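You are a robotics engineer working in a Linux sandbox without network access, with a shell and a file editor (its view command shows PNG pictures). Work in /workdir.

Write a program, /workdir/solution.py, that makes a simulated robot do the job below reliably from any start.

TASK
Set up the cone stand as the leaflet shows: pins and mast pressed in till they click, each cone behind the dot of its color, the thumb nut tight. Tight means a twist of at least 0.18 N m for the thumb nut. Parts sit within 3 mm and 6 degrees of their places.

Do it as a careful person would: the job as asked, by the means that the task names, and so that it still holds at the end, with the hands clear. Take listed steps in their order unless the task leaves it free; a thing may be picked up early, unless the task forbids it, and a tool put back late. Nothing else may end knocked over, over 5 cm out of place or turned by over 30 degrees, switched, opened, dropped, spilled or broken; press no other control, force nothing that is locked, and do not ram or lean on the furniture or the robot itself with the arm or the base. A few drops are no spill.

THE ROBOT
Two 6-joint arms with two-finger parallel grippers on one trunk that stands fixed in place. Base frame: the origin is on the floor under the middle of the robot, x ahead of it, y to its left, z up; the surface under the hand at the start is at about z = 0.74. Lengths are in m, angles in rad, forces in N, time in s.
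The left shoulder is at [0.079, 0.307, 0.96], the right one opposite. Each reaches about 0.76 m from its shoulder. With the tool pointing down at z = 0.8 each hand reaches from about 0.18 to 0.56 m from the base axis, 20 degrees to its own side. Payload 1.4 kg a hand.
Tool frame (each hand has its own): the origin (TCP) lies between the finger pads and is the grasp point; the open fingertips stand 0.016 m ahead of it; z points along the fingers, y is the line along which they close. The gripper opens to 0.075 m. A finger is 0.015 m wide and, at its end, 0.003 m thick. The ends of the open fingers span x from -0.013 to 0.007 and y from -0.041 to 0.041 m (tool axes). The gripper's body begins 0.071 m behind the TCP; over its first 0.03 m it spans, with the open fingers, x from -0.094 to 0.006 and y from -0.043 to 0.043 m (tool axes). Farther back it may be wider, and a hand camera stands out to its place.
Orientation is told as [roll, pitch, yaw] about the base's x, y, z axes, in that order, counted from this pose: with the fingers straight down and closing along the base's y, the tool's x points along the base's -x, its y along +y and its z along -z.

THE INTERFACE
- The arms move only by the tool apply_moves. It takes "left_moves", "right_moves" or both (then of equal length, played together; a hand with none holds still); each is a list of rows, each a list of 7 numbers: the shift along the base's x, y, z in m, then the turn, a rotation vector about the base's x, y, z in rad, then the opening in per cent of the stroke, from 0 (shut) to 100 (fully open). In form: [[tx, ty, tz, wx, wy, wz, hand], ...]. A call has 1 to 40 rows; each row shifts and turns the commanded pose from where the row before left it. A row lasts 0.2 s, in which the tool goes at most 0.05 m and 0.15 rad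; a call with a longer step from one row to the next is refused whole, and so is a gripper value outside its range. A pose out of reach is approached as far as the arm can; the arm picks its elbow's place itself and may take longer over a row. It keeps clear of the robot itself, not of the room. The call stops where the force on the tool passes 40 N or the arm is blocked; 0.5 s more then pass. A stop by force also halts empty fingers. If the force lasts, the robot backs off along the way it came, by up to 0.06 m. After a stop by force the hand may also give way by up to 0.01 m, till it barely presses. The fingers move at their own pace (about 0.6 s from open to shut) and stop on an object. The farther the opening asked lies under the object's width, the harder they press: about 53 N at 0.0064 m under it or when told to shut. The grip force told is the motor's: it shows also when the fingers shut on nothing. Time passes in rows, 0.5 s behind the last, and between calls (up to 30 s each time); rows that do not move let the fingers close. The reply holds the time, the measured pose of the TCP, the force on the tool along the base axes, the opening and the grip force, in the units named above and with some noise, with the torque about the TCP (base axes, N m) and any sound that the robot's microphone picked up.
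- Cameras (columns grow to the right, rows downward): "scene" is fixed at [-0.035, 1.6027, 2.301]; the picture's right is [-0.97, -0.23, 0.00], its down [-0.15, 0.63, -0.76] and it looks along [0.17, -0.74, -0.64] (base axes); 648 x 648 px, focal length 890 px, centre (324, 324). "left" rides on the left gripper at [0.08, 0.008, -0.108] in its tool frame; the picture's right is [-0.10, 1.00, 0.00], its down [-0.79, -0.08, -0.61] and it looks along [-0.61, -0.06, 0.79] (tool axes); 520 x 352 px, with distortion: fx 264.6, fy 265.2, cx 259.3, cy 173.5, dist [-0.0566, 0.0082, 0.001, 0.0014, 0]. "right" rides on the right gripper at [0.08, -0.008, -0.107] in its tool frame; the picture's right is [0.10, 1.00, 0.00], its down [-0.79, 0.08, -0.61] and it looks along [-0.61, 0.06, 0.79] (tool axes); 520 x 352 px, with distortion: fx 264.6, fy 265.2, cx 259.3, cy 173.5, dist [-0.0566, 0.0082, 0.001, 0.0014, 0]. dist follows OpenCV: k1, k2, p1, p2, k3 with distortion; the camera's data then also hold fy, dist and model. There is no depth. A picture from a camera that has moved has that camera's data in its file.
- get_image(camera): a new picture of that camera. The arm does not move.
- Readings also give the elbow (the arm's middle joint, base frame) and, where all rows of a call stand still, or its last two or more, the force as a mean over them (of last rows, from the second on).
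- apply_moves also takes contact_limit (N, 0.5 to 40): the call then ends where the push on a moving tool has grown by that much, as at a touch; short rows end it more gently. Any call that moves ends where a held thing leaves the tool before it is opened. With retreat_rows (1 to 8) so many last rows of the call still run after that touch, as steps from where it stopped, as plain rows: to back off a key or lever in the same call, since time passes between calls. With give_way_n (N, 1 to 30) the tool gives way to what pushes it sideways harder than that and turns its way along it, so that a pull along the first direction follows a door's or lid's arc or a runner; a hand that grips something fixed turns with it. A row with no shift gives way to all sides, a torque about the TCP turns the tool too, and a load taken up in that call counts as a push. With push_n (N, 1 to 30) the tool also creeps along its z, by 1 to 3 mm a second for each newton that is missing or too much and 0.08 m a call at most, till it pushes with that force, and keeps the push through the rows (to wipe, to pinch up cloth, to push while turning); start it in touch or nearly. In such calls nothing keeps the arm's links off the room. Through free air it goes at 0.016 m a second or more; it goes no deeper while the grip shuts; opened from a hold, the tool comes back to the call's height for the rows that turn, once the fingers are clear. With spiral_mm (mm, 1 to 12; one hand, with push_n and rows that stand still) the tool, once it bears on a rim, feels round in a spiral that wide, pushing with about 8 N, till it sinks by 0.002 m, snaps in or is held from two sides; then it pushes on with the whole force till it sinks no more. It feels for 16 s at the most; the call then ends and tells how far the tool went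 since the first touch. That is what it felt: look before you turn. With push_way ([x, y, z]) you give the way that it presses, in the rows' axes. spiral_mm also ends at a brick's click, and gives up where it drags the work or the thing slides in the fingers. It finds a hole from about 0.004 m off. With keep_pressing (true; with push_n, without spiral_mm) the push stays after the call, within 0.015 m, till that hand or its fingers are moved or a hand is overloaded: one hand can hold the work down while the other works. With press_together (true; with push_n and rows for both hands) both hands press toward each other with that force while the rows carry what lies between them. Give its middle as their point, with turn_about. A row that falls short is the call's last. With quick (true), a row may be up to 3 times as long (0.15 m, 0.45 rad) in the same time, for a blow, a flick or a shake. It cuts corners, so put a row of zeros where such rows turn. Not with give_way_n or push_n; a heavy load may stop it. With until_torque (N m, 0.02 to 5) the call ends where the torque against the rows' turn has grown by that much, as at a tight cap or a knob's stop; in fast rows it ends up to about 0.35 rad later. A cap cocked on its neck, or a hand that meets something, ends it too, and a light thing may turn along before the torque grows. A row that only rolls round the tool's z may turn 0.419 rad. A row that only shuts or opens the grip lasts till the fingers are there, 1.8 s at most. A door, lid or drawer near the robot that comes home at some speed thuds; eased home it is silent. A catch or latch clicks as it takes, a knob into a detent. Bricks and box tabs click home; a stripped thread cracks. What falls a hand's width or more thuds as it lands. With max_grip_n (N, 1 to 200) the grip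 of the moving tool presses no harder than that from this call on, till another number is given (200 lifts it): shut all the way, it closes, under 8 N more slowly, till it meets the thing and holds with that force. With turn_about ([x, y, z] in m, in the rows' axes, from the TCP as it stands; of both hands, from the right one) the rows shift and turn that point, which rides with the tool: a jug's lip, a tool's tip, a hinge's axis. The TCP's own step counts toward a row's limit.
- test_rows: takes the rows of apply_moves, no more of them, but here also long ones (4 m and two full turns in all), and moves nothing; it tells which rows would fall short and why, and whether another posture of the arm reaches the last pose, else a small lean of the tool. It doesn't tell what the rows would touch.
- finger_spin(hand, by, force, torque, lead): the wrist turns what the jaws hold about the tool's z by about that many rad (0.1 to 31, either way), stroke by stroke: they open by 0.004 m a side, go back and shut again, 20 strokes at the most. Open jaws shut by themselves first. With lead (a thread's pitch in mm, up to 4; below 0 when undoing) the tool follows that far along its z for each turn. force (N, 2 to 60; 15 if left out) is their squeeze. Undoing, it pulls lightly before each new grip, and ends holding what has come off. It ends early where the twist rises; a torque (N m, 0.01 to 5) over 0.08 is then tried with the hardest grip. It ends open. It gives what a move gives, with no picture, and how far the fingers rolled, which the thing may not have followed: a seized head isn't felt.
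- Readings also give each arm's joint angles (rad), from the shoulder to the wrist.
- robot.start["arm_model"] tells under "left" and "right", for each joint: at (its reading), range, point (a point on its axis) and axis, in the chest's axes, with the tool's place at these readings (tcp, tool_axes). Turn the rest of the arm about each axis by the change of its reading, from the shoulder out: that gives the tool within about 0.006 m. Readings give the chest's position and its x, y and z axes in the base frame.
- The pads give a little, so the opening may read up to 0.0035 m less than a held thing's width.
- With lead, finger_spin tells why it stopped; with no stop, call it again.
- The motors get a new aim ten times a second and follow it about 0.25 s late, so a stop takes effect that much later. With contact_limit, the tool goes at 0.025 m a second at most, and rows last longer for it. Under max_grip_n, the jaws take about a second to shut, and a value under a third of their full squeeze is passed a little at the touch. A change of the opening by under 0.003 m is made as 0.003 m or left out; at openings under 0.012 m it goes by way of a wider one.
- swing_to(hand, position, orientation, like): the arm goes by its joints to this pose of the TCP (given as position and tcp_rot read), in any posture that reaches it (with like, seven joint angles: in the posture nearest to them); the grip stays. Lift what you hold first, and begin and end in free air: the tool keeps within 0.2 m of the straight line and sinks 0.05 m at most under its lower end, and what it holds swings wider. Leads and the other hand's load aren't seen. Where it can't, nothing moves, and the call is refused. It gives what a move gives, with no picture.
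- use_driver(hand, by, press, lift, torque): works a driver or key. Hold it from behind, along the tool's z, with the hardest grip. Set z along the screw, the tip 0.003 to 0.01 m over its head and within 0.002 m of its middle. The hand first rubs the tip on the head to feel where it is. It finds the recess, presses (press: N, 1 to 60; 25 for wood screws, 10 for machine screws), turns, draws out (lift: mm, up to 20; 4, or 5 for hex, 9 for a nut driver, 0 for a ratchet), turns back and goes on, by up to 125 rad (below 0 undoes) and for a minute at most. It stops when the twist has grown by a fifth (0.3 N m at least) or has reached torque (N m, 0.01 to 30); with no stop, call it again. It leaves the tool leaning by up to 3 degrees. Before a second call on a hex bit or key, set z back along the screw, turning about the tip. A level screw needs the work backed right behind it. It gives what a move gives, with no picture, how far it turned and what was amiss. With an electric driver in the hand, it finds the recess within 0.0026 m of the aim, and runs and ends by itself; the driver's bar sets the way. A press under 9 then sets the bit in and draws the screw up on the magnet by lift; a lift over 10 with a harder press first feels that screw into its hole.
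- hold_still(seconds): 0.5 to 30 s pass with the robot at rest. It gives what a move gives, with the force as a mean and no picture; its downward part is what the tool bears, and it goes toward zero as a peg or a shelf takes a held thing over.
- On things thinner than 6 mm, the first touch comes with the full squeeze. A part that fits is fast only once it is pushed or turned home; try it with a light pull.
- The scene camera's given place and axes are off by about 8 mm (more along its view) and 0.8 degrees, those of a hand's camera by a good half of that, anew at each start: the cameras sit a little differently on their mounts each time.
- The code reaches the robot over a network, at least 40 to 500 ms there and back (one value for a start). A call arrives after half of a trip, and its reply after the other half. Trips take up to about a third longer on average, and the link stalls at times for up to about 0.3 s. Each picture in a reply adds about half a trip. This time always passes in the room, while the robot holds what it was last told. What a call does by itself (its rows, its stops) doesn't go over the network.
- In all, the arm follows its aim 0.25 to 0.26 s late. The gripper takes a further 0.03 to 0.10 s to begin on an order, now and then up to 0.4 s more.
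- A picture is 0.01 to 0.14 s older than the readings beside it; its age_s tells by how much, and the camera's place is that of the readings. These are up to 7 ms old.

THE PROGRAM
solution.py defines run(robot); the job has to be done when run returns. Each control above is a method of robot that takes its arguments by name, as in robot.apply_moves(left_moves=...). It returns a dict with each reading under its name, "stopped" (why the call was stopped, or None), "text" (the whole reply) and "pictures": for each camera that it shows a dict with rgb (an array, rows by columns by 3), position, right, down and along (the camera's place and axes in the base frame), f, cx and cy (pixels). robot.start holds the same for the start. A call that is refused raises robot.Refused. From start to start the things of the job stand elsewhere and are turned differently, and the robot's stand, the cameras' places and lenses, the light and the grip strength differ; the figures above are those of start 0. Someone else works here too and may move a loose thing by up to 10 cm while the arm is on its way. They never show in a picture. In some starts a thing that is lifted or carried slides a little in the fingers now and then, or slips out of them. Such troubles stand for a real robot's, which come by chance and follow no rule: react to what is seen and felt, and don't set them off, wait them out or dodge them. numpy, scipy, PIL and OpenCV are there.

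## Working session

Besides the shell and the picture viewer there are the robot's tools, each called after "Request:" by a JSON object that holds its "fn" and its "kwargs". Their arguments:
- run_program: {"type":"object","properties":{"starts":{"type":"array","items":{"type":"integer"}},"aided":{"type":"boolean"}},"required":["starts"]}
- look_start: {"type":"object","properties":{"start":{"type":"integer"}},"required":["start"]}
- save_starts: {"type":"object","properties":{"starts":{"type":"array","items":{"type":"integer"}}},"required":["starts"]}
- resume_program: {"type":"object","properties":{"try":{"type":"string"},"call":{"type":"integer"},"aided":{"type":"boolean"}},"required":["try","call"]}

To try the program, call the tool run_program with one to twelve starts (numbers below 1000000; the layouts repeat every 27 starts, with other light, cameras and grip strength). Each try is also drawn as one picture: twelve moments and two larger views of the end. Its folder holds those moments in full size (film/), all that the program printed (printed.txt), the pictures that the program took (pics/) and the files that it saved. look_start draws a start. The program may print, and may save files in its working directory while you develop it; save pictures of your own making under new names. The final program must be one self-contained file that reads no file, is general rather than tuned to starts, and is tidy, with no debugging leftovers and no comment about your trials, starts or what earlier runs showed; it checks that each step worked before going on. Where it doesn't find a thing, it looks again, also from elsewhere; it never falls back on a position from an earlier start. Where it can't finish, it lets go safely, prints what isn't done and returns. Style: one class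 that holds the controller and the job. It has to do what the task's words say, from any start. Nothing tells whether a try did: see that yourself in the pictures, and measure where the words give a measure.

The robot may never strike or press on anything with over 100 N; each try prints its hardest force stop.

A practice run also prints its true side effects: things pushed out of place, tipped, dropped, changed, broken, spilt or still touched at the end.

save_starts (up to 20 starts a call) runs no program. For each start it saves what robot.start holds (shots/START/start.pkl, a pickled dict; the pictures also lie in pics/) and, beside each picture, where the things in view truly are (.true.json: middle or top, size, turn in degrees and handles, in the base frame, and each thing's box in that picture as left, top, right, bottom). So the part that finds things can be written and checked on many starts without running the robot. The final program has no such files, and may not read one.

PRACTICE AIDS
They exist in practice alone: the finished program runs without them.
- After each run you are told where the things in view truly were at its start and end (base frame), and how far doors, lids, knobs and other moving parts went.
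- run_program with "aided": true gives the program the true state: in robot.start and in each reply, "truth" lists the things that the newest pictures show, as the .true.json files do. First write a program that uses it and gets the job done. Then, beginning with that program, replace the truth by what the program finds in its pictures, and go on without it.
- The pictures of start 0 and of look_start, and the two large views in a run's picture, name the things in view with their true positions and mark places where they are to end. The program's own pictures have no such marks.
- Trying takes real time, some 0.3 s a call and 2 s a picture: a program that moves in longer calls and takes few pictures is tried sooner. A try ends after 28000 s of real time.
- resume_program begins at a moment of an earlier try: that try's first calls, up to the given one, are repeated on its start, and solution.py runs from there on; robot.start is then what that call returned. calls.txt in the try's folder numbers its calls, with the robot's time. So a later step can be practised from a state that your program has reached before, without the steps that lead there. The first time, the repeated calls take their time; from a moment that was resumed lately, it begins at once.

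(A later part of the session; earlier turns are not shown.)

```bash
cd /workdir; ls; wc -l src/*.py dev.py; cat runs/020_start2/log.txt | head -150
```

```text
__pycache__
cal.pkl
cam.py
dev.py
dump.py
dump.txt
dump2.py
kin.py
lib.py
mk.sh
mont.py
off.py
old
pics
runs
shots
shots.py
solution.py
src
start0
t1.py
t2.py
t3.py
t4.py
t5.py
t6.py
v
x1.py
   239 src/a_geo.py
   291 src/b_vis.py
   272 src/c_parts.py
   408 src/d_ctl.py
   201 src/e_see.py
   167 src/f_plan.py
   332 src/g_job.py
   103 dev.py
  2013 total
[3 t9] 6 [  0.4 -12.   14.2   5.    9.6  -3.7] [  1.1 -12.1  15.3   4.8   9.2  -2.9]
[4 t10] 12 [ 7.4 -0.   2.2  6.  11.6  1.3] [ 7.2 -0.9  3.3  5.4 10.1 -0.9]
[5 t10] 18 [14.4  5.  -2.8 10.  12.6 10.3] [14.4  4.1 -2.8  8.4 14.6 11.1]
[6 t11] 24 [19.4  5.  -4.8 10.  14.6 13.3] [18.5  5.2 -5.1  9.7 14.3 14.8]
[7 t12] 26 [ 19.4  17.  -16.8  19.   14.6  17.3] [ 18.3  16.5 -16.6  16.9  13.7  17.2]
[8 t13] 28 [ 22.4  17.  -16.8  19.   14.6  20.3] [ 21.9  16.  -16.3  17.1  14.4  18.7]
[9 t14] 30 [ 22.4  17.  -16.8  19.   14.6  20.3] [ 21.9  16.  -16.3  17.1  14.4  18.7]
[10 t15] 32 [ 27.4  19.  -18.8  22.   23.6  24.3] [ 27.4  18.9 -17.4  20.   25.1  24.6]
[11 t16] 34 [ 27.4  19.  -18.8  22.   23.6  26.3] [ 28.2  19.2 -18.5  20.9  25.4  25.3]
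[12 t17] 36 [ 31.4  19.  -18.8  22.   25.6  27.3] [ 32.   18.8 -17.9  20.8  27.   28.8]
[13 t18] 36 [ 31.4  19.  -18.8  22.   25.6  27.3] [ 31.8  19.1 -18.4  20.9  26.9  28.6]
[14 t18] 36 [ 31.4  19.  -18.8  22.   25.6  27.3] [ 32.   19.3 -18.7  21.   27.   28.8]
[15 t19] 36 [ 31.4  19.  -20.8  22.   25.6  27.3] [ 32.2  19.5 -19.3  21.4  27.1  29. ]
[16 t20] 30 [ 31.4  19.  -20.8  22.   25.6  27.3] [ 31.1  19.3 -19.1  21.3  26.6  28. ]
[17 t21] 24 [ 26.4  19.  -22.8  22.   23.6  26.3] [ 25.9  17.7 -20.7  21.5  23.7  26. ]
[18 t22] 18 [ 26.4  19.  -22.8  22.   23.6  26.3] [ 25.1  19.3 -22.5  23.8  23.4  25.3]
[19 t23] 12 [20.4 17.  -9.8 12.  19.6 20.3] [ 20.5  17.6 -10.2  11.2  20.7  19.2]
[20 t24] 6 [14.4 17.  -9.8 12.  19.6 15.3] [14.3 18.2 -9.8 12.2 19.2 13.5]
[21 t25] 0 [ 5.4 17.  -8.8 12.   7.6  6.3] [ 5.1 17.3 -9.4 11.1  8.2  6.9]
[22 t26] -2 [ 5.4 10.   4.2 -1.   7.6  5.3] [ 4.4 11.3  1.2  1.6  5.5  3.7]
[23 t26] -4 [ 3.4 10.   4.2 -1.   5.6  3.3] [ 2.6 11.5  1.7  0.9  4.8  2. ]
[24 t27] -6 [ 3.4 10.   4.2 -1.   5.6  3.3] [ 3.3 11.2  2.2  0.7  7.5  3.6]
[25 t28] -8 [ 0.4 10.   4.2 -1.   5.6 -0.7] [-0.4  9.   3.9 -0.8  4.9  0.3]
[26 t29] -10 [-3.6  9.   4.2 -1.   2.6 -3.7] [-3.2  7.8  5.2 -2.8  2.2 -3.2]
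[27 t30] -12 [-3.6  7.   4.2 -2.   2.6 -3.7] [-3.1  7.   3.9 -3.6  1.2 -4.8]
[28 t31] -13 [-5.6  7.   4.2 -2.   0.6 -7.7] [-5.5  5.1  5.9 -4.8  2.  -5.1]
[29 t32] -14 [-5.6  7.   4.2 -2.   0.6 -7.7] [-5.7  4.9  6.5 -5.2  1.9 -5.3]
[30 t33] -15 [-5.6  7.   4.2 -2.   0.6 -7.7] [-5.7  4.9  6.2 -4.8  1.9 -5.3]
[31 t34] -16 [-10.6   3.    5.2  -6.  -11.4  -8.7] [-10.2   2.2   6.9  -7.2 -10.8  -8.4]
[32 t35] -17 [-12.6   3.    5.2  -6.  -11.4 -10.7] [-12.8   2.1   6.3  -6.4 -11.9 -10.7]
[33 t35] -18 [-12.6   3.    5.2  -6.  -11.4 -10.7] [-12.8   2.1   6.3  -6.4 -11.9 -10.7]
[34 t36] -18 [-12.6   3.    5.2  -6.  -11.4 -10.7] [-12.8   2.1   6.3  -6.4 -11.9 -10.7]
[35 t37] -18 [-13.6   3.    5.2  -6.  -11.4 -10.7] [-13.    1.9   6.6  -6.4 -12.  -10.9]
[36 t38] -14 [-12.6   2.    9.2  -6.  -11.4 -10.7] [-12.1   2.5   8.5  -7.  -11.5 -10.2]
[37 t39] -10 [-8.6  3.   7.2 -6.  -8.4 -8.7] [ -9.1   4.5   5.7  -4.3  -9.4 -10.3]
[38 t40] -6 [-6.6  3.   7.2 -6.  -8.4 -8.7] [-7.7  2.6  8.  -6.7 -8.9 -8.9]
[39 t41] -2 [-5.6  3.   9.2 -6.  -6.4 -8.7] [-5.8  3.6  7.7 -5.5 -7.8 -9.1]
[40 t42] 2 [-1.6  3.   7.2 -4.   0.6 -3.7] [-0.6  4.7  7.  -2.4  1.4 -2.6]
[41 t43] 6 [ 0.4  3.   7.2 -4.  -1.4 -3.7] [-0.3  3.2  8.5 -4.4 -1.4 -4.1]
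[42 t44] 10 [7.4 5.  4.2 1.  7.6 5.3] [ 7.   3.2  5.6 -0.7  5.5  4.3]
[43 t44] 14 [8.4 3.  4.2 1.  7.6 5.3] [9.1 3.7 4.1 0.1 8.3 6.2]
[44 t45] 18 [12.4  5.   0.2  6.  11.6 13.3] [13.8  5.3  0.3  6.3 12.  16. ]
[45 t46] 22 [15.4  5.  -4.8  6.  11.6 15.3] [15.6  6.4 -5.9  7.4 11.3 15. ]
```

```bash
cd /workdir; cat x1.py; cat mk.sh
```

```text
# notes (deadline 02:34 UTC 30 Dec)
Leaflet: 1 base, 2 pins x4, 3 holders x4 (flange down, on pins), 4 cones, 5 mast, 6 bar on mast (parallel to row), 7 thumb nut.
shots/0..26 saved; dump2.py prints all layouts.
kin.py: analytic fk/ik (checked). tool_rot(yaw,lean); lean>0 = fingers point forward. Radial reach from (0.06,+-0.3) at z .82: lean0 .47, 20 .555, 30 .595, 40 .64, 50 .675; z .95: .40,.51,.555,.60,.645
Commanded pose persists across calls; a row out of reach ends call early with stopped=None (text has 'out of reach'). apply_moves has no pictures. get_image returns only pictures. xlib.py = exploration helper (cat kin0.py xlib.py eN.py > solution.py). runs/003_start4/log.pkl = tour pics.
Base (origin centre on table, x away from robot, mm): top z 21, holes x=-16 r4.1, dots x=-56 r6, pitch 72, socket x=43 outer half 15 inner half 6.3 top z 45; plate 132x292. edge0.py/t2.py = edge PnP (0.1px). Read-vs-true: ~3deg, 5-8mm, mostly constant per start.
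runs/004_start6,11/log.pkl: finger pics (tag finger) + calibration poses (tag cal). Base is loose & may be moved by 'someone' early (start 11: +55mm).
Joints: backlash-like deadband mrad ~[5,14,11,11,9,8]; decaying dither (8 rows, 1.5x) gives ~0.7mm. Real time ~0.7 s per sim s, 2 starts ran in parallel.
'arm would meet the other arm' also cuts a call short (cmd pose then = where it got to).
def run(robot):
    s = Dev(robot); rec = []
    L, R = s.hands; s.ceiling = TABLE + .12
    s.park(R)
    for hand, goal in ((L, hand_pose((0.42, 0.08, 0.95), -.6, 25 * DEG)),):
        q0 = s.joints_for(hand, goal); s.run_path(hand, s.leg(hand, hand.q, q0))
        d = 0
        for step, n in ((6, 4), (2, 6), (0, 3), (-6, 6), (-2, 6), (-1, 6), (0, 2), (4, 10)):
            for i in range(n):
                d += step; s.send(hand, [q0 + d * 1e-3 * np.array([1, 1, -1, 1, 1, 1])])
                qr = backward(hand.side, hand.read)
                s.note(d, (hand.q - q0) * 1000, (qr - q0) * 1000)
    s.save()
#!/bin/bash
cd /workdir; cat src/[a-z]_*.py "$@" > solution.py; python3 -m py_compile solution.py
```

```bash
cd /workdir; cat src/a_geo.py src/b_vis.py
```

```text
"""Sets up the cone stand: pins, holders, cones, mast, guide bar and thumb nut.

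The arms' readings are off by millimetres and degrees, so the hand cameras do the measuring.
Each camera is first tied to its fingers, then both arms are calibrated on the stand's base, and
every part is found by fitting its outline to the edges in a picture.  Poses are 4 x 4 matrices.
"""
import functools
import itertools
import math
from types import SimpleNamespace as Record

import cv2
import numpy as np
from scipy.ndimage import distance_transform_edt
from scipy.spatial.transform import Rotation

MM = 0.001
DEG = math.pi / 180
UP = np.array([0.0, 0.0, 1.0])
TABLE, TRAY = 0.74, 0.748

# ------------------------------------------------------------------------------------ poses


def turn(vector):
    """Rotation matrix of a rotation vector."""
    return cv2.Rodrigues(np.asarray(vector, float))[0]


def turn_of(matrix):
    """Rotation vector of a rotation matrix."""
    return Rotation.from_matrix(matrix[:3, :3]).as_rotvec()


def pose(position=(0, 0, 0), rotation=np.eye(3)):
    result = np.eye(4)
    result[:3, :3], result[:3, 3] = rotation, position
    return result


def shift(x=0.0, y=0.0, z=0.0):
    return pose((x, y, z))


def spin(angle):
    return pose(rotation=turn(UP * angle))


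def nudge(step):
    """Pose of a six-vector: a shift and a rotation vector."""
    return pose(step[:3], turn(step[3:]))


def gap(start, end):
    """The six-vector that leads from one pose to another, in the first one's axes."""
    between = inverse(start) @ end
    return np.r_[between[:3, 3], turn_of(between)]


def inverse(frame):
    return pose(-frame[:3, 3] @ frame[:3, :3], frame[:3, :3].T)


def carry(frame, points):
    return np.asarray(points) @ frame[:3, :3].T + frame[:3, 3]


def place_of(frame):
    return frame[:3, 3]


def heading(frame):
    return math.atan2(frame[1, 0], frame[0, 0])


def tilt_of(frame):
    return math.acos(min(1.0, frame[2, 2]))


def wrap(angle, period=2 * math.pi):
    return (angle + period / 2) % period - period / 2


def norm(vectors):
    return np.linalg.norm(vectors, axis=-1)


def unit(vectors):
    return vectors / (norm(vectors)[..., None] + 1e-12)


def skew(v):
    return np.array([[0, -v[2], v[1]], [v[2], 0, -v[0]], [-v[1], v[0], 0]])


def transport(frame):
    """Matrix that turns a six-vector in a frame's axes into one in its parent's axes."""
    rotation = frame[:3, :3]
    return np.block([[rotation, skew(frame[:3, 3]) @ rotation], [np.zeros((3, 3)), rotation]])


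def spread(*sigmas):
    return np.diag(np.square(sigmas))


FINGERS_DOWN = np.diag([-1.0, 1.0, -1.0])


def hand_pose(position, yaw, lean):
    """Tool pose that faces along yaw, with the fingers leaning forward from straight down."""
    return pose(position, turn(UP * yaw) @ turn([0, -lean, 0]) @ FINGERS_DOWN)


# -------------------------------------------------------------------------------------- arm

SHOULDER_OUT, UPPER_ARM, FOREARM, WRIST = 0.02, 0.264, (0.245, 0.06), 0.074
WRIST_TO_TOOL = np.array([0.044, 0.0, 0.1663])
TOOL_AXES = np.array([[0, 0, 1.0], [0, 1, 0], [-1, 0, 0]])
JOINT_LOW = np.array([-2.0, -1.535, 0.035, -1.535, 0.035, -2.059])
JOINT_HIGH = np.array([2.0, 2.059, 3.054, 1.535, 3.106, 2.059])
JOINT_SLACK = np.array([5, 14, 11, 11, 9, 8]) * 1e-3   # lag of each joint through friction
JOINT_STIFFNESS = np.array([80, 80, 80, 10, 10, 10.0])
ARM_ERRORS = np.r_[[0.03] * 6, [0.002] * 3, [0.004] * 3, [0.04] * 3]


def shoulder(side):
    """Where the first joint's axis is; side is 1 for the right arm and -1 for the left."""
    return np.array([0.06, -0.3 * side, 0.96])


def forward(side, q):
    """Tool pose, joint places and joint axes for six joint angles."""
    first = turn((0, 0, side * q[0]))
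    upper = first @ turn((0, q[1], 0))
    fore = upper @ turn((0, q[2] - math.pi / 2, 0))
    wrist = fore @ turn((0, q[3], 0))
    swung = wrist @ turn((0, 0, side * (math.pi / 2 - q[4])))
    tool = swung @ turn((side * q[5], 0, 0)) @ TOOL_AXES
    places = np.cumsum([shoulder(side), SHOULDER_OUT * first[:, 0], UPPER_ARM * upper[:, 2],
                        fore @ (FOREARM[0], 0, FOREARM[1]), WRIST * wrist[:, 0], 0 * UP], axis=0)
    axes = np.array([side * UP, *[first[:, 1]] * 3, -side * wrist[:, 2], side * swung[:, 0]])
    return pose(places[5] + tool @ WRIST_TO_TOOL, tool), places, axes


def backward(side, tool):
    """Joint angles for a tool pose, or None if it is too far."""
    wrist = carry(tool, -WRIST_TO_TOOL) - shoulder(side)
    swing = math.atan2(wrist[1], wrist[0])
    m = turn((0, 0, -swing)) @ tool[:3, :3] @ TOOL_AXES.T
    pitch = math.atan2(-m[2, 0], m[0, 0])
    out = math.hypot(wrist[0], wrist[1]) - SHOULDER_OUT - WRIST * math.cos(pitch)
    up = wrist[2] + WRIST * math.sin(pitch)
    fore = math.hypot(*FOREARM)
    cosine = (out * out + up * up - UPPER_ARM ** 2 - fore ** 2) / (2 * UPPER_ARM * fore)
    if abs(cosine) > 1:
        return None
    bend = math.acos(cosine)
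    q2 = math.atan2(out, up) - math.atan2(fore * math.sin(bend), UPPER_ARM + fore * cosine)
    q3 = bend + math.atan2(FOREARM[1], FOREARM[0])
    return np.array([side * swing, q2, q3, pitch - q2 - q3 + math.pi / 2,
                     math.pi / 2 - side * math.asin(max(-1.0, min(1.0, m[1, 0]))),
                     side * math.atan2(-m[1, 2], m[1, 1])])


def joint_room(q):
    """How far the joints are from their ends and the elbow from being stretched."""
    if q is None:
        return -1.0
    return min((q - JOINT_LOW).min(), (JOINT_HIGH - q).min(), (q[2] - 0.4) / 3)


def lead_for(side, q, point, force):
    """How far the command must lead the soft joints for them to put a force on a point."""
    _, places, axes = forward(side, q)
    return (np.cross(point - places, force) * axes).sum(1) / JOINT_STIFFNESS


def weight_torques(q):
    """Rough torque of the arm's own weight on the shoulder, elbow and wrist."""
    fore = q[1] + q[2] - math.pi / 2
    wrist = 1.6 * math.cos(fore + q[3])
    elbow = wrist + 4.5 * math.cos(fore - 0.24)
    return np.array([elbow + 7.6 * math.sin(q[1]), elbow, wrist])


def joint_errors(errors, q):
    """True minus read joint angles.  errors: six offsets, three sags, the tool's six-vector."""
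    return errors[:6] + np.r_[0, errors[6:9] * weight_torques(q), 0, 0]


def true_tool(side, errors, q):
    return forward(side, q + joint_errors(errors, q))[0] @ nudge(errors[9:])


def read_joints(side, errors, tool):
    """The joint readings at which the tool truly has this pose, or None."""
    true = backward(side, tool @ inverse(nudge(errors[9:])))
    if true is None:
        return None
    return true - joint_errors(errors, true - errors[:6])


# -------------------------------------------------------------------------------- clearance

FINGER_BALLS = 24


@functools.lru_cache(64)
def hand_balls(opening):
    """Balls (x, y, z, radius) in the tool frame that fill the fingers, gripper and camera."""
    finger = [(4, 1.5, 13, 3), (-4, 1.5, 13, 3), (3, 3, 0, 4), (-12, 3, 0, 4), (2, 5, -15, 6),
              (-25, 5, -15, 6), (-2, 9, -35, 10), (-22, 9, -35, 10), (-40, 7, -35, 8),
              (-6, 14, -58, 15), (-32, 14, -58, 15), (-58, 12, -58, 14)]
    balls = [(x, s * (y + opening / MM / 2), z, r) for x, y, z, r in finger for s in (-1, 1)]
    balls += [(x, y, -85, 20) for x in (-12, -44, -76) for y in (-28, 0, 28)]
    balls += [(-44, 0, -125, 35), (-44, 0, -165, 38), (-95, 0, -165, 35)]
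    balls += [(x, 0, -118, 9) for x in (0, 20, 40, 60)] + [(88, 0, -118, 19)]
    return np.array(balls) * MM


def block(frame, half_x, half_y, radius, low, high):
    """An upright obstacle with a rounded rectangle as its footprint."""
    return [*frame[:2, 3], heading(frame), half_x, half_y, radius, low, high]


def floor(height):
    return block(shift(0.6), 0.45, 1.2, 0.0, 0.6, height)


def clearance(balls, blocks):
    """Least distance from any of the balls to any of the blocks."""
    x, y, yaw, half_x, half_y, radius, low, high = np.asarray(blocks).T
    dx, dy, z = balls[:, :1] - x, balls[:, 1:2] - y, balls[:, 2:3]
    along = np.maximum(abs(dx * np.cos(yaw) + dy * np.sin(yaw)) - half_x, 0)
    across = np.maximum(abs(dy * np.cos(yaw) - dx * np.sin(yaw)) - half_y, 0)
    beside, above = np.hypot(along, across) - radius, np.maximum(low - z, z - high)
    outside = np.hypot(np.maximum(beside, 0), np.maximum(above, 0))
    return (outside + np.minimum(np.maximum(beside, above), 0) - balls[:, 3:]).min()


# --------------------------------------------------------------------------------- pictures

def make_shot(picture, camera):
    """A picture with its lens, the camera's pose and the layers that the edge search uses."""
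    rgb = np.ascontiguousarray(picture['rgb'])
    smooth = cv2.GaussianBlur(rgb.astype(np.float32), (0, 0), 0.8)
    logs = cv2.GaussianBlur(np.log(smooth + 15), (0, 0), 1.0)
    return Record(rgb=rgb, smooth=smooth, camera=camera, hidden=np.zeros(rgb.shape[:2], np.uint8),
                  slope_u=cv2.Sobel(logs, -1, 1, 0) / 8, slope_v=cv2.Sobel(logs, -1, 0, 1) / 8,
                  focal=np.array([picture['f'], picture.get('fy', picture['f'])]),
                  centre=np.array([picture['cx'], picture['cy']]),
                  lens=np.array(picture.get('dist', np.zeros(5)), float))


def project(shot, points):
    """Pixels of points; those far outside the view all land outside the picture."""
    local = carry(inverse(shot.camera), points)
    flat = np.clip(local[..., :2] / np.maximum(local[..., 2:], 1e-3), -1.6, 1.6)
    x, y = flat[..., 0], flat[..., 1]
    k1, k2, p1, p2, k3 = shot.lens
    r = x * x + y * y
    gain = 1 + r * (k1 + r * (k2 + r * k3))
    bent = np.stack([x * gain + 2 * p1 * x * y + p2 * (r + 2 * x * x),
                     y * gain + 2 * p2 * x * y + p1 * (r + 2 * y * y)], -1)
    return bent * shot.focal + shot.centre


def rays(shot, pixels):
    matrix = np.array([[shot.focal[0], 0, shot.centre[0]], [0, shot.focal[1], shot.centre[1]],
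                       [0, 0, 1]])
    flat = cv2.undistortPoints(np.reshape(pixels, (-1, 1, 2)).astype(float), matrix, shot.lens)
    return np.c_[flat[:, 0], np.ones(len(flat))] @ shot.camera[:3, :3].T


def on_level(shot, pixels, height):
    """Where the rays of pixels meet a level plane."""
    way, eye = rays(shot, pixels), place_of(shot.camera)
    return eye + way * (height - eye[2]) / np.minimum(way[:, 2:], -1e-3)


def sample(layer, pixels):
    grid = np.float32(pixels).reshape(-1, pixels.shape[-2], 2)
    values = cv2.remap(layer, grid, None, cv2.INTER_LINEAR)
    return values.reshape(pixels.shape[:-1] + layer.shape[2:])


def in_view(shot, pixels, hidden=None):
    hidden = shot.hidden if hidden is None else hidden
    size = np.array(hidden.shape[::-1])
    index = np.clip(np.round(pixels), 0, size - 1).astype(int)
    inside = ((pixels > 3) & (pixels < size - 4)).all(-1)
    return inside & (hidden[index[..., 1], index[..., 0]] == 0)


def cover(mask, shot, points, border=2):
    """Marks the convex hull of points in a mask."""
    hull = cv2.convexHull(np.int32(np.round(project(shot, points))))
    cv2.fillConvexPoly(mask, hull, 1)
    cv2.polylines(mask, [hull], True, 1, 2 * border + 1)


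# An outline is an array of rows (point, tangent, shade).  Seen from the camera, it runs
# counterclockwise round what it bounds; shade is 1 where that is darker than its surround,
# -1 where it is lighter and 0 where it may be either.

def line(start, end, count, shade=0):
    start, end = np.array(start, float), np.array(end, float)
    steps = (np.arange(count)[:, None] + 1) / (count + 1)
    return np.c_[start + steps * (end - start), np.tile([*unit(end - start), shade], (count, 1))]


def arc(centre, radius, count, shade=0, middle=0.0, half=math.pi):
    angles = middle + half * (2 * np.arange(count) + 1 - count) / count
    out = np.c_[np.cos(angles), np.sin(angles), np.zeros(count)]
    return np.c_[centre + radius * out, np.cross(UP, out), np.full(count, shade)]


def frame_lines(centre, half_x, half_y, counts, shade=0):
    corners = centre + np.array([[1, -1, 0], [1, 1, 0], [-1, 1, 0], [-1, -1, 0]]) * (half_x, half_y, 0)
    return np.vstack([line(corners[i], corners[(i + 1) % 4], counts[i % 2], shade) for i in range(4)])


def trace(shot, frame, outline):
    """Points, pixels, outward normals and shades of an outline at a pose."""
    rows = outline(carry(inverse(frame), place_of(shot.camera)))
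    points = carry(frame, rows[:, :3])
    pixels = project(shot, points)
    along = unit(project(shot, points + 1e-4 * rows[:, 3:6] @ frame[:3, :3].T) - pixels)
    return points, pixels, np.c_[-along[:, 1], along[:, 0]], rows[:, 6]


def edge_strength(shot, pixels, normals, shades):
    """0 to 1: how clearly an edge of the right direction and shade lies at each pixel."""
    du, dv = sample(shot.slope_u, pixels), sample(shot.slope_v, pixels)
    across = du * normals[:, :1] + dv * normals[:, 1:]
    along = dv * normals[:, :1] - du * normals[:, 1:]
    right_way = across.sum(-1) * shades >= 0
    return np.clip((norm(across) - 0.7 * norm(along)) * right_way / 0.08, 0, 1)


def best_shift(shot, frame, outline, offsets, hidden=None):
    """The pose, among those shifted by the offsets, whose outline lies best on edges."""
    points, _, normals, shades = trace(shot, frame, outline)
    pixels = project(shot, points + offsets[:, None])
    seen = in_view(shot, pixels, hidden)
    scores = (edge_strength(shot, pixels, normals, shades) * seen).sum(1)
    scores = scores / (0.7 * seen.sum(1) + 0.3 * seen.sum(1).max() + 1)
    return pose(offsets[scores.argmax()]) @ frame, scores.max()


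def grid(step, *reaches):
    axes = [np.arange(-round(reach / step), round(reach / step) + 1) * step for reach in reaches]
    return np.stack(np.meshgrid(*axes), -1).reshape(-1, len(reaches))


def find_edges(shot, pixels, normals, shades, reach):
    """Offset along each normal of the strongest edge within reach, and its contrast."""
    steps = np.arange(-reach - 1, reach + 1.01, 0.5)
    profile = sample(shot.smooth, pixels[:, None] + steps[:, None] * normals[:, None])
    rise = profile[:, 2:] - profile[:, :-2]
    height = norm(rise) * (rise.sum(-1) * shades[:, None] >= 0)
    steps = steps[1:-1]
    peak = (height[:, 1:-1] >= height[:, :-2]) & (height[:, 1:-1] >= height[:, 2:])
    best = (peak * height[:, 1:-1] / (1 + (steps[1:-1] / reach) ** 2)).argmax(1)
    rows = np.arange(len(pixels))
    before, top, after = height[rows, best], height[rows, best + 1], height[rows, best + 2]
    offsets = steps[best + 1] + 0.25 * (before - after) / np.minimum(before - 2 * top + after, -1e-6)
    found = peak[rows, best]
    return np.where(found, offsets, 0), found * top / (profile[rows, best + 2].mean(-1) + 15)


def fit_outline(shots, outline, start, prior, doubt, reaches=(4, 3, 2, 2)):
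    """Moves a pose till its outline lies on the edges in the (shot, hidden mask) pairs.

    prior and doubt are what was known before: a pose and a covariance in that pose's axes.
    Returns the pose, its covariance, and the number and the share of points that found an edge.
    """
    frame, known = start, np.linalg.inv(doubt)
    for reach in reaches:
        marks = []
        for shot, hidden in shots:
            points, pixels, normals, shades = trace(shot, frame, outline)
            offsets, contrast = find_edges(shot, pixels, normals, shades, reach)
            seen = in_view(shot, pixels, hidden)
            marks.append((shot, carry(inverse(frame), points)[seen], normals[seen],
                          (pixels + offsets[:, None] * normals)[seen], contrast[seen]))

        def misses(at):
            return np.concatenate([((project(shot, carry(at, local)) - goal) * normals).sum(1)
                                   for shot, local, normals, goal, _ in marks])

        trust = np.clip((np.concatenate([mark[4] for mark in marks]) - 0.03) / 0.12, 0, 1)
        for _ in range(3):
            miss = misses(frame)
            slopes = np.array([misses(frame @ nudge(1e-5 * axis)) - miss for axis in np.eye(6)]) / 1e-5
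            weights = trust / (1 + (3 * miss / reach) ** 2) ** 2 / 0.6 ** 2
            information = known + (slopes * weights) @ slopes.T
            pull = (slopes * weights) @ miss + known @ gap(prior, frame)
            frame = frame @ nudge(-np.linalg.solve(information, pull))
    hits = int(((abs(misses(frame)) < 0.8) & (trust > 0.15)).sum())
    return Record(frame=frame, doubt=np.linalg.inv(information), hits=hits,
                  share=hits / max(len(trust), 1))


# ---------------------------------------------------------------------------------- gripper

# The open fingers' outline as the left camera sees it (mm, tool frame); the right is its mirror.
FINGER_CORNERS = np.array([
    (7.5, -66.3, -63.7), (7.0, -45.0, -11.6), (7.0, -40.2, 15.8), (6.0, -37.9, 16.3),
    (-6.0, -37.4, 15.0), (-60.5, -39.7, -52.4), (-67.2, 41.2, -46.7), (-6.0, 37.4, 14.3),
    (5.6, 37.9, 16.9), (6.9, 40.2, 16.1), (7.2, 45.0, -11.9), (7.2, 62.4, -53.4),
    (8.5, 2.8, -64.3), (7.9, 27.5, -63.9)]) * MM
FINGER_EDGES = [(0, 1, 10), (1, 2, 6), (2, 3, 2), (3, 4, 3), (4, 5, 14), (6, 7, 14), (7, 8, 3),
                (8, 9, 2), (9, 10, 6), (10, 11, 10), (12, 13, 6)]
STROKE = 0.075


def finger_outline(side):
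    corners = FINGER_CORNERS * (1, -side, 1)
    rows = np.vstack([line(corners[a], corners[b], count, 1) for a, b, count in FINGER_EDGES])
    rows[:, 3:6] *= side
    return lambda eye: rows


def gripper_pieces(opening):
    """Corners of convex pieces that together fill the gripper, in the tool frame."""
    tip = [(7, 0, 16.5), (7, 3, 16.5), (-6, 0, 15.5), (-6, 3, 15.5)]
    knee = [(7.5, 0, -12), (7.5, 8, -12), (-30, 0, -12), (-30, 5, -12)]
    root = [(8, 2, -53), (8, 28, -53), (8, 2, -75), (8, 30, -75), (-75, 2, -60), (-75, 30, -75)]
    pieces = [(np.array(piece) * MM + (0, opening / 2, 0)) * (1, s, 1)
              for piece in (tip + knee, knee + root) for s in (-1, 1)]
    wide = max(0.05, opening / 2 + 0.03)
    return pieces + [np.array([(x, y, z) for x in (0.009, -0.09) for y in (-wide, wide)
                               for z in (-0.062, -0.1)])]


# ------------------------------------------------------------------------------------- base
# Its frame lies on the table under its middle; x points away from the row of dots.

BASE_HALF = (0.066, 0.146)
BASE_TOP, SOCKET_TOP = 0.021, 0.045
SLOTS = np.array([1.5, 0.5, -0.5, -1.5]) * 0.072
HOLES = np.array([(-0.016, y, BASE_TOP) for y in SLOTS])
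DOTS = np.array([(-0.056, y, BASE_TOP) for y in SLOTS])
SOCKET = np.array([0.043, 0.0, SOCKET_TOP])
PLAIN = np.array([(x, y, BASE_TOP) for x in (-0.036, 0.005) for y in np.linspace(-0.13, 0.13, 9)])
BASE_EDGES = np.vstack([arc(hole, 4 * MM, 16, 1) for hole in HOLES]
                       + [arc(dot, 5.9 * MM, 20, 1) for dot in DOTS]
                       + [frame_lines(SOCKET, 6.3 * MM, 6.3 * MM, (5, 5), 1),
                          frame_lines(SOCKET, 14.9 * MM, 14.9 * MM, (6, 6)),
                          frame_lines(UP * BASE_TOP, *BASE_HALF, (30, 14))])
# How much red, green and blue a spot of each colour takes from the base's cream.
SPOTS = {'yellow': (0.05, 0.25, 0.97), 'green': (0.71, 0.37, 0.59), 'red': (0.2, 0.71, 0.68),
         'blue': (0.79, 0.59, 0.16), 'dark': (0.56, 0.57, 0.6)}


def base_outline(eye):
    return BASE_EDGES


def base_marks(shot):
    """Small spots on a light ground: their pixels, places and colour names."""
    low = shot.smooth.min(2)
    marks = []
    for size in (15, 41):
        kernel = cv2.getStructuringElement(cv2.MORPH_RECT, (size, size))
        ground = cv2.morphologyEx(shot.smooth, cv2.MORPH_CLOSE, kernel)
        spots = np.uint8((low < 0.74 * ground.min(2)) & (shot.hidden == 0))
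        count, labels, stats, middles = cv2.connectedComponentsWithStats(spots)
        for index in range(1, count):
            left, top, width, height, area = stats[index]
            if area < 6 or max(width, height) > 1.3 * size or area < 0.5 * width * height:
                continue
            place = on_level(shot, middles[index], TABLE + BASE_TOP)[0]
            depth = carry(inverse(shot.camera), place)[2]
            if not 4 * MM < max(width, height) * depth / shot.focal[0] < 22 * MM:
                continue
            u, v = np.round(middles[index]).astype(int)
            loss = unit(1 - shot.smooth[v, u] / (ground[v, u] + 1))
            name = min(SPOTS, key=lambda key: norm(loss - SPOTS[key]))
            if all(norm(mark.pixel - middles[index]) > 3 for mark in marks):
                marks.append(Record(pixel=middles[index], place=place, colour=name))
    return marks


def find_base(shot, colours=None):
    """The base's rough pose and its dots' colours from left to right, or None.

    With the colours known, two dots are enough; without them all four have to show.
    """
    marks = base_marks(shot)
    dots = [mark for mark in marks if mark.colour != 'dark']
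    if len(dots) < 2:
        return None
    places = np.array([complex(*mark.place[:2]) for mark in marks])
    model = np.array([complex(*point[:2]) for point in (*DOTS, *HOLES)])
    best = None
    for one in dots:
        for other in dots:
            slots = (0, 3) if colours is None else [colours.index(m.colour) for m in (one, other)]
            if slots[0] >= slots[1]:
                continue
            start, end = complex(*one.place[:2]), complex(*other.place[:2])
            factor = (end - start) / (model[slots[1]] - model[slots[0]])
            if not 0.8 < abs(factor) < 1.25 or abs(np.angle(factor)) > 60 * DEG:
                continue
            apart = abs((start + factor * (model - model[slots[0]]))[:, None] - places)
            match = [marks[row.argmin()] if row.min() < 8 * MM else None for row in apart]
            names = [mark and mark.colour for mark in match[:4]]
            if colours is None and set(names) != set(SPOTS) - {'dark'}:
                continue
            names = colours or names
            pairs = [(point, mark.pixel) for point, mark, name
                     in zip((*DOTS, *HOLES), match, names + ['dark'] * 4) if mark and mark.colour == name]
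            if best is None or len(pairs) > len(best[0]):
                middle = start - factor * model[slots[0]]
                best = pairs, shift(middle.real, middle.imag, TABLE) @ spin(np.angle(factor)), names
    if best is None:
        return None
    pairs, start, names = best
    points, pixels = map(np.array, zip(*pairs))
    frame, known = start, np.linalg.inv(spread(0.05, 0.05, 0.01, 0.04, 0.04, 0.3))
    for _ in range(6):
        miss = (project(shot, carry(frame, points)) - pixels).ravel()
        slopes = np.array([(project(shot, carry(frame @ nudge(1e-5 * axis), points)) - pixels).ravel()
                           - miss for axis in np.eye(6)]) / 1e-5
        frame = frame @ nudge(-np.linalg.solve(known + slopes @ slopes.T,
                                               slopes @ miss + known @ gap(start, frame)))
    return Record(frame=frame, colours=names, marks=len(pairs))
```

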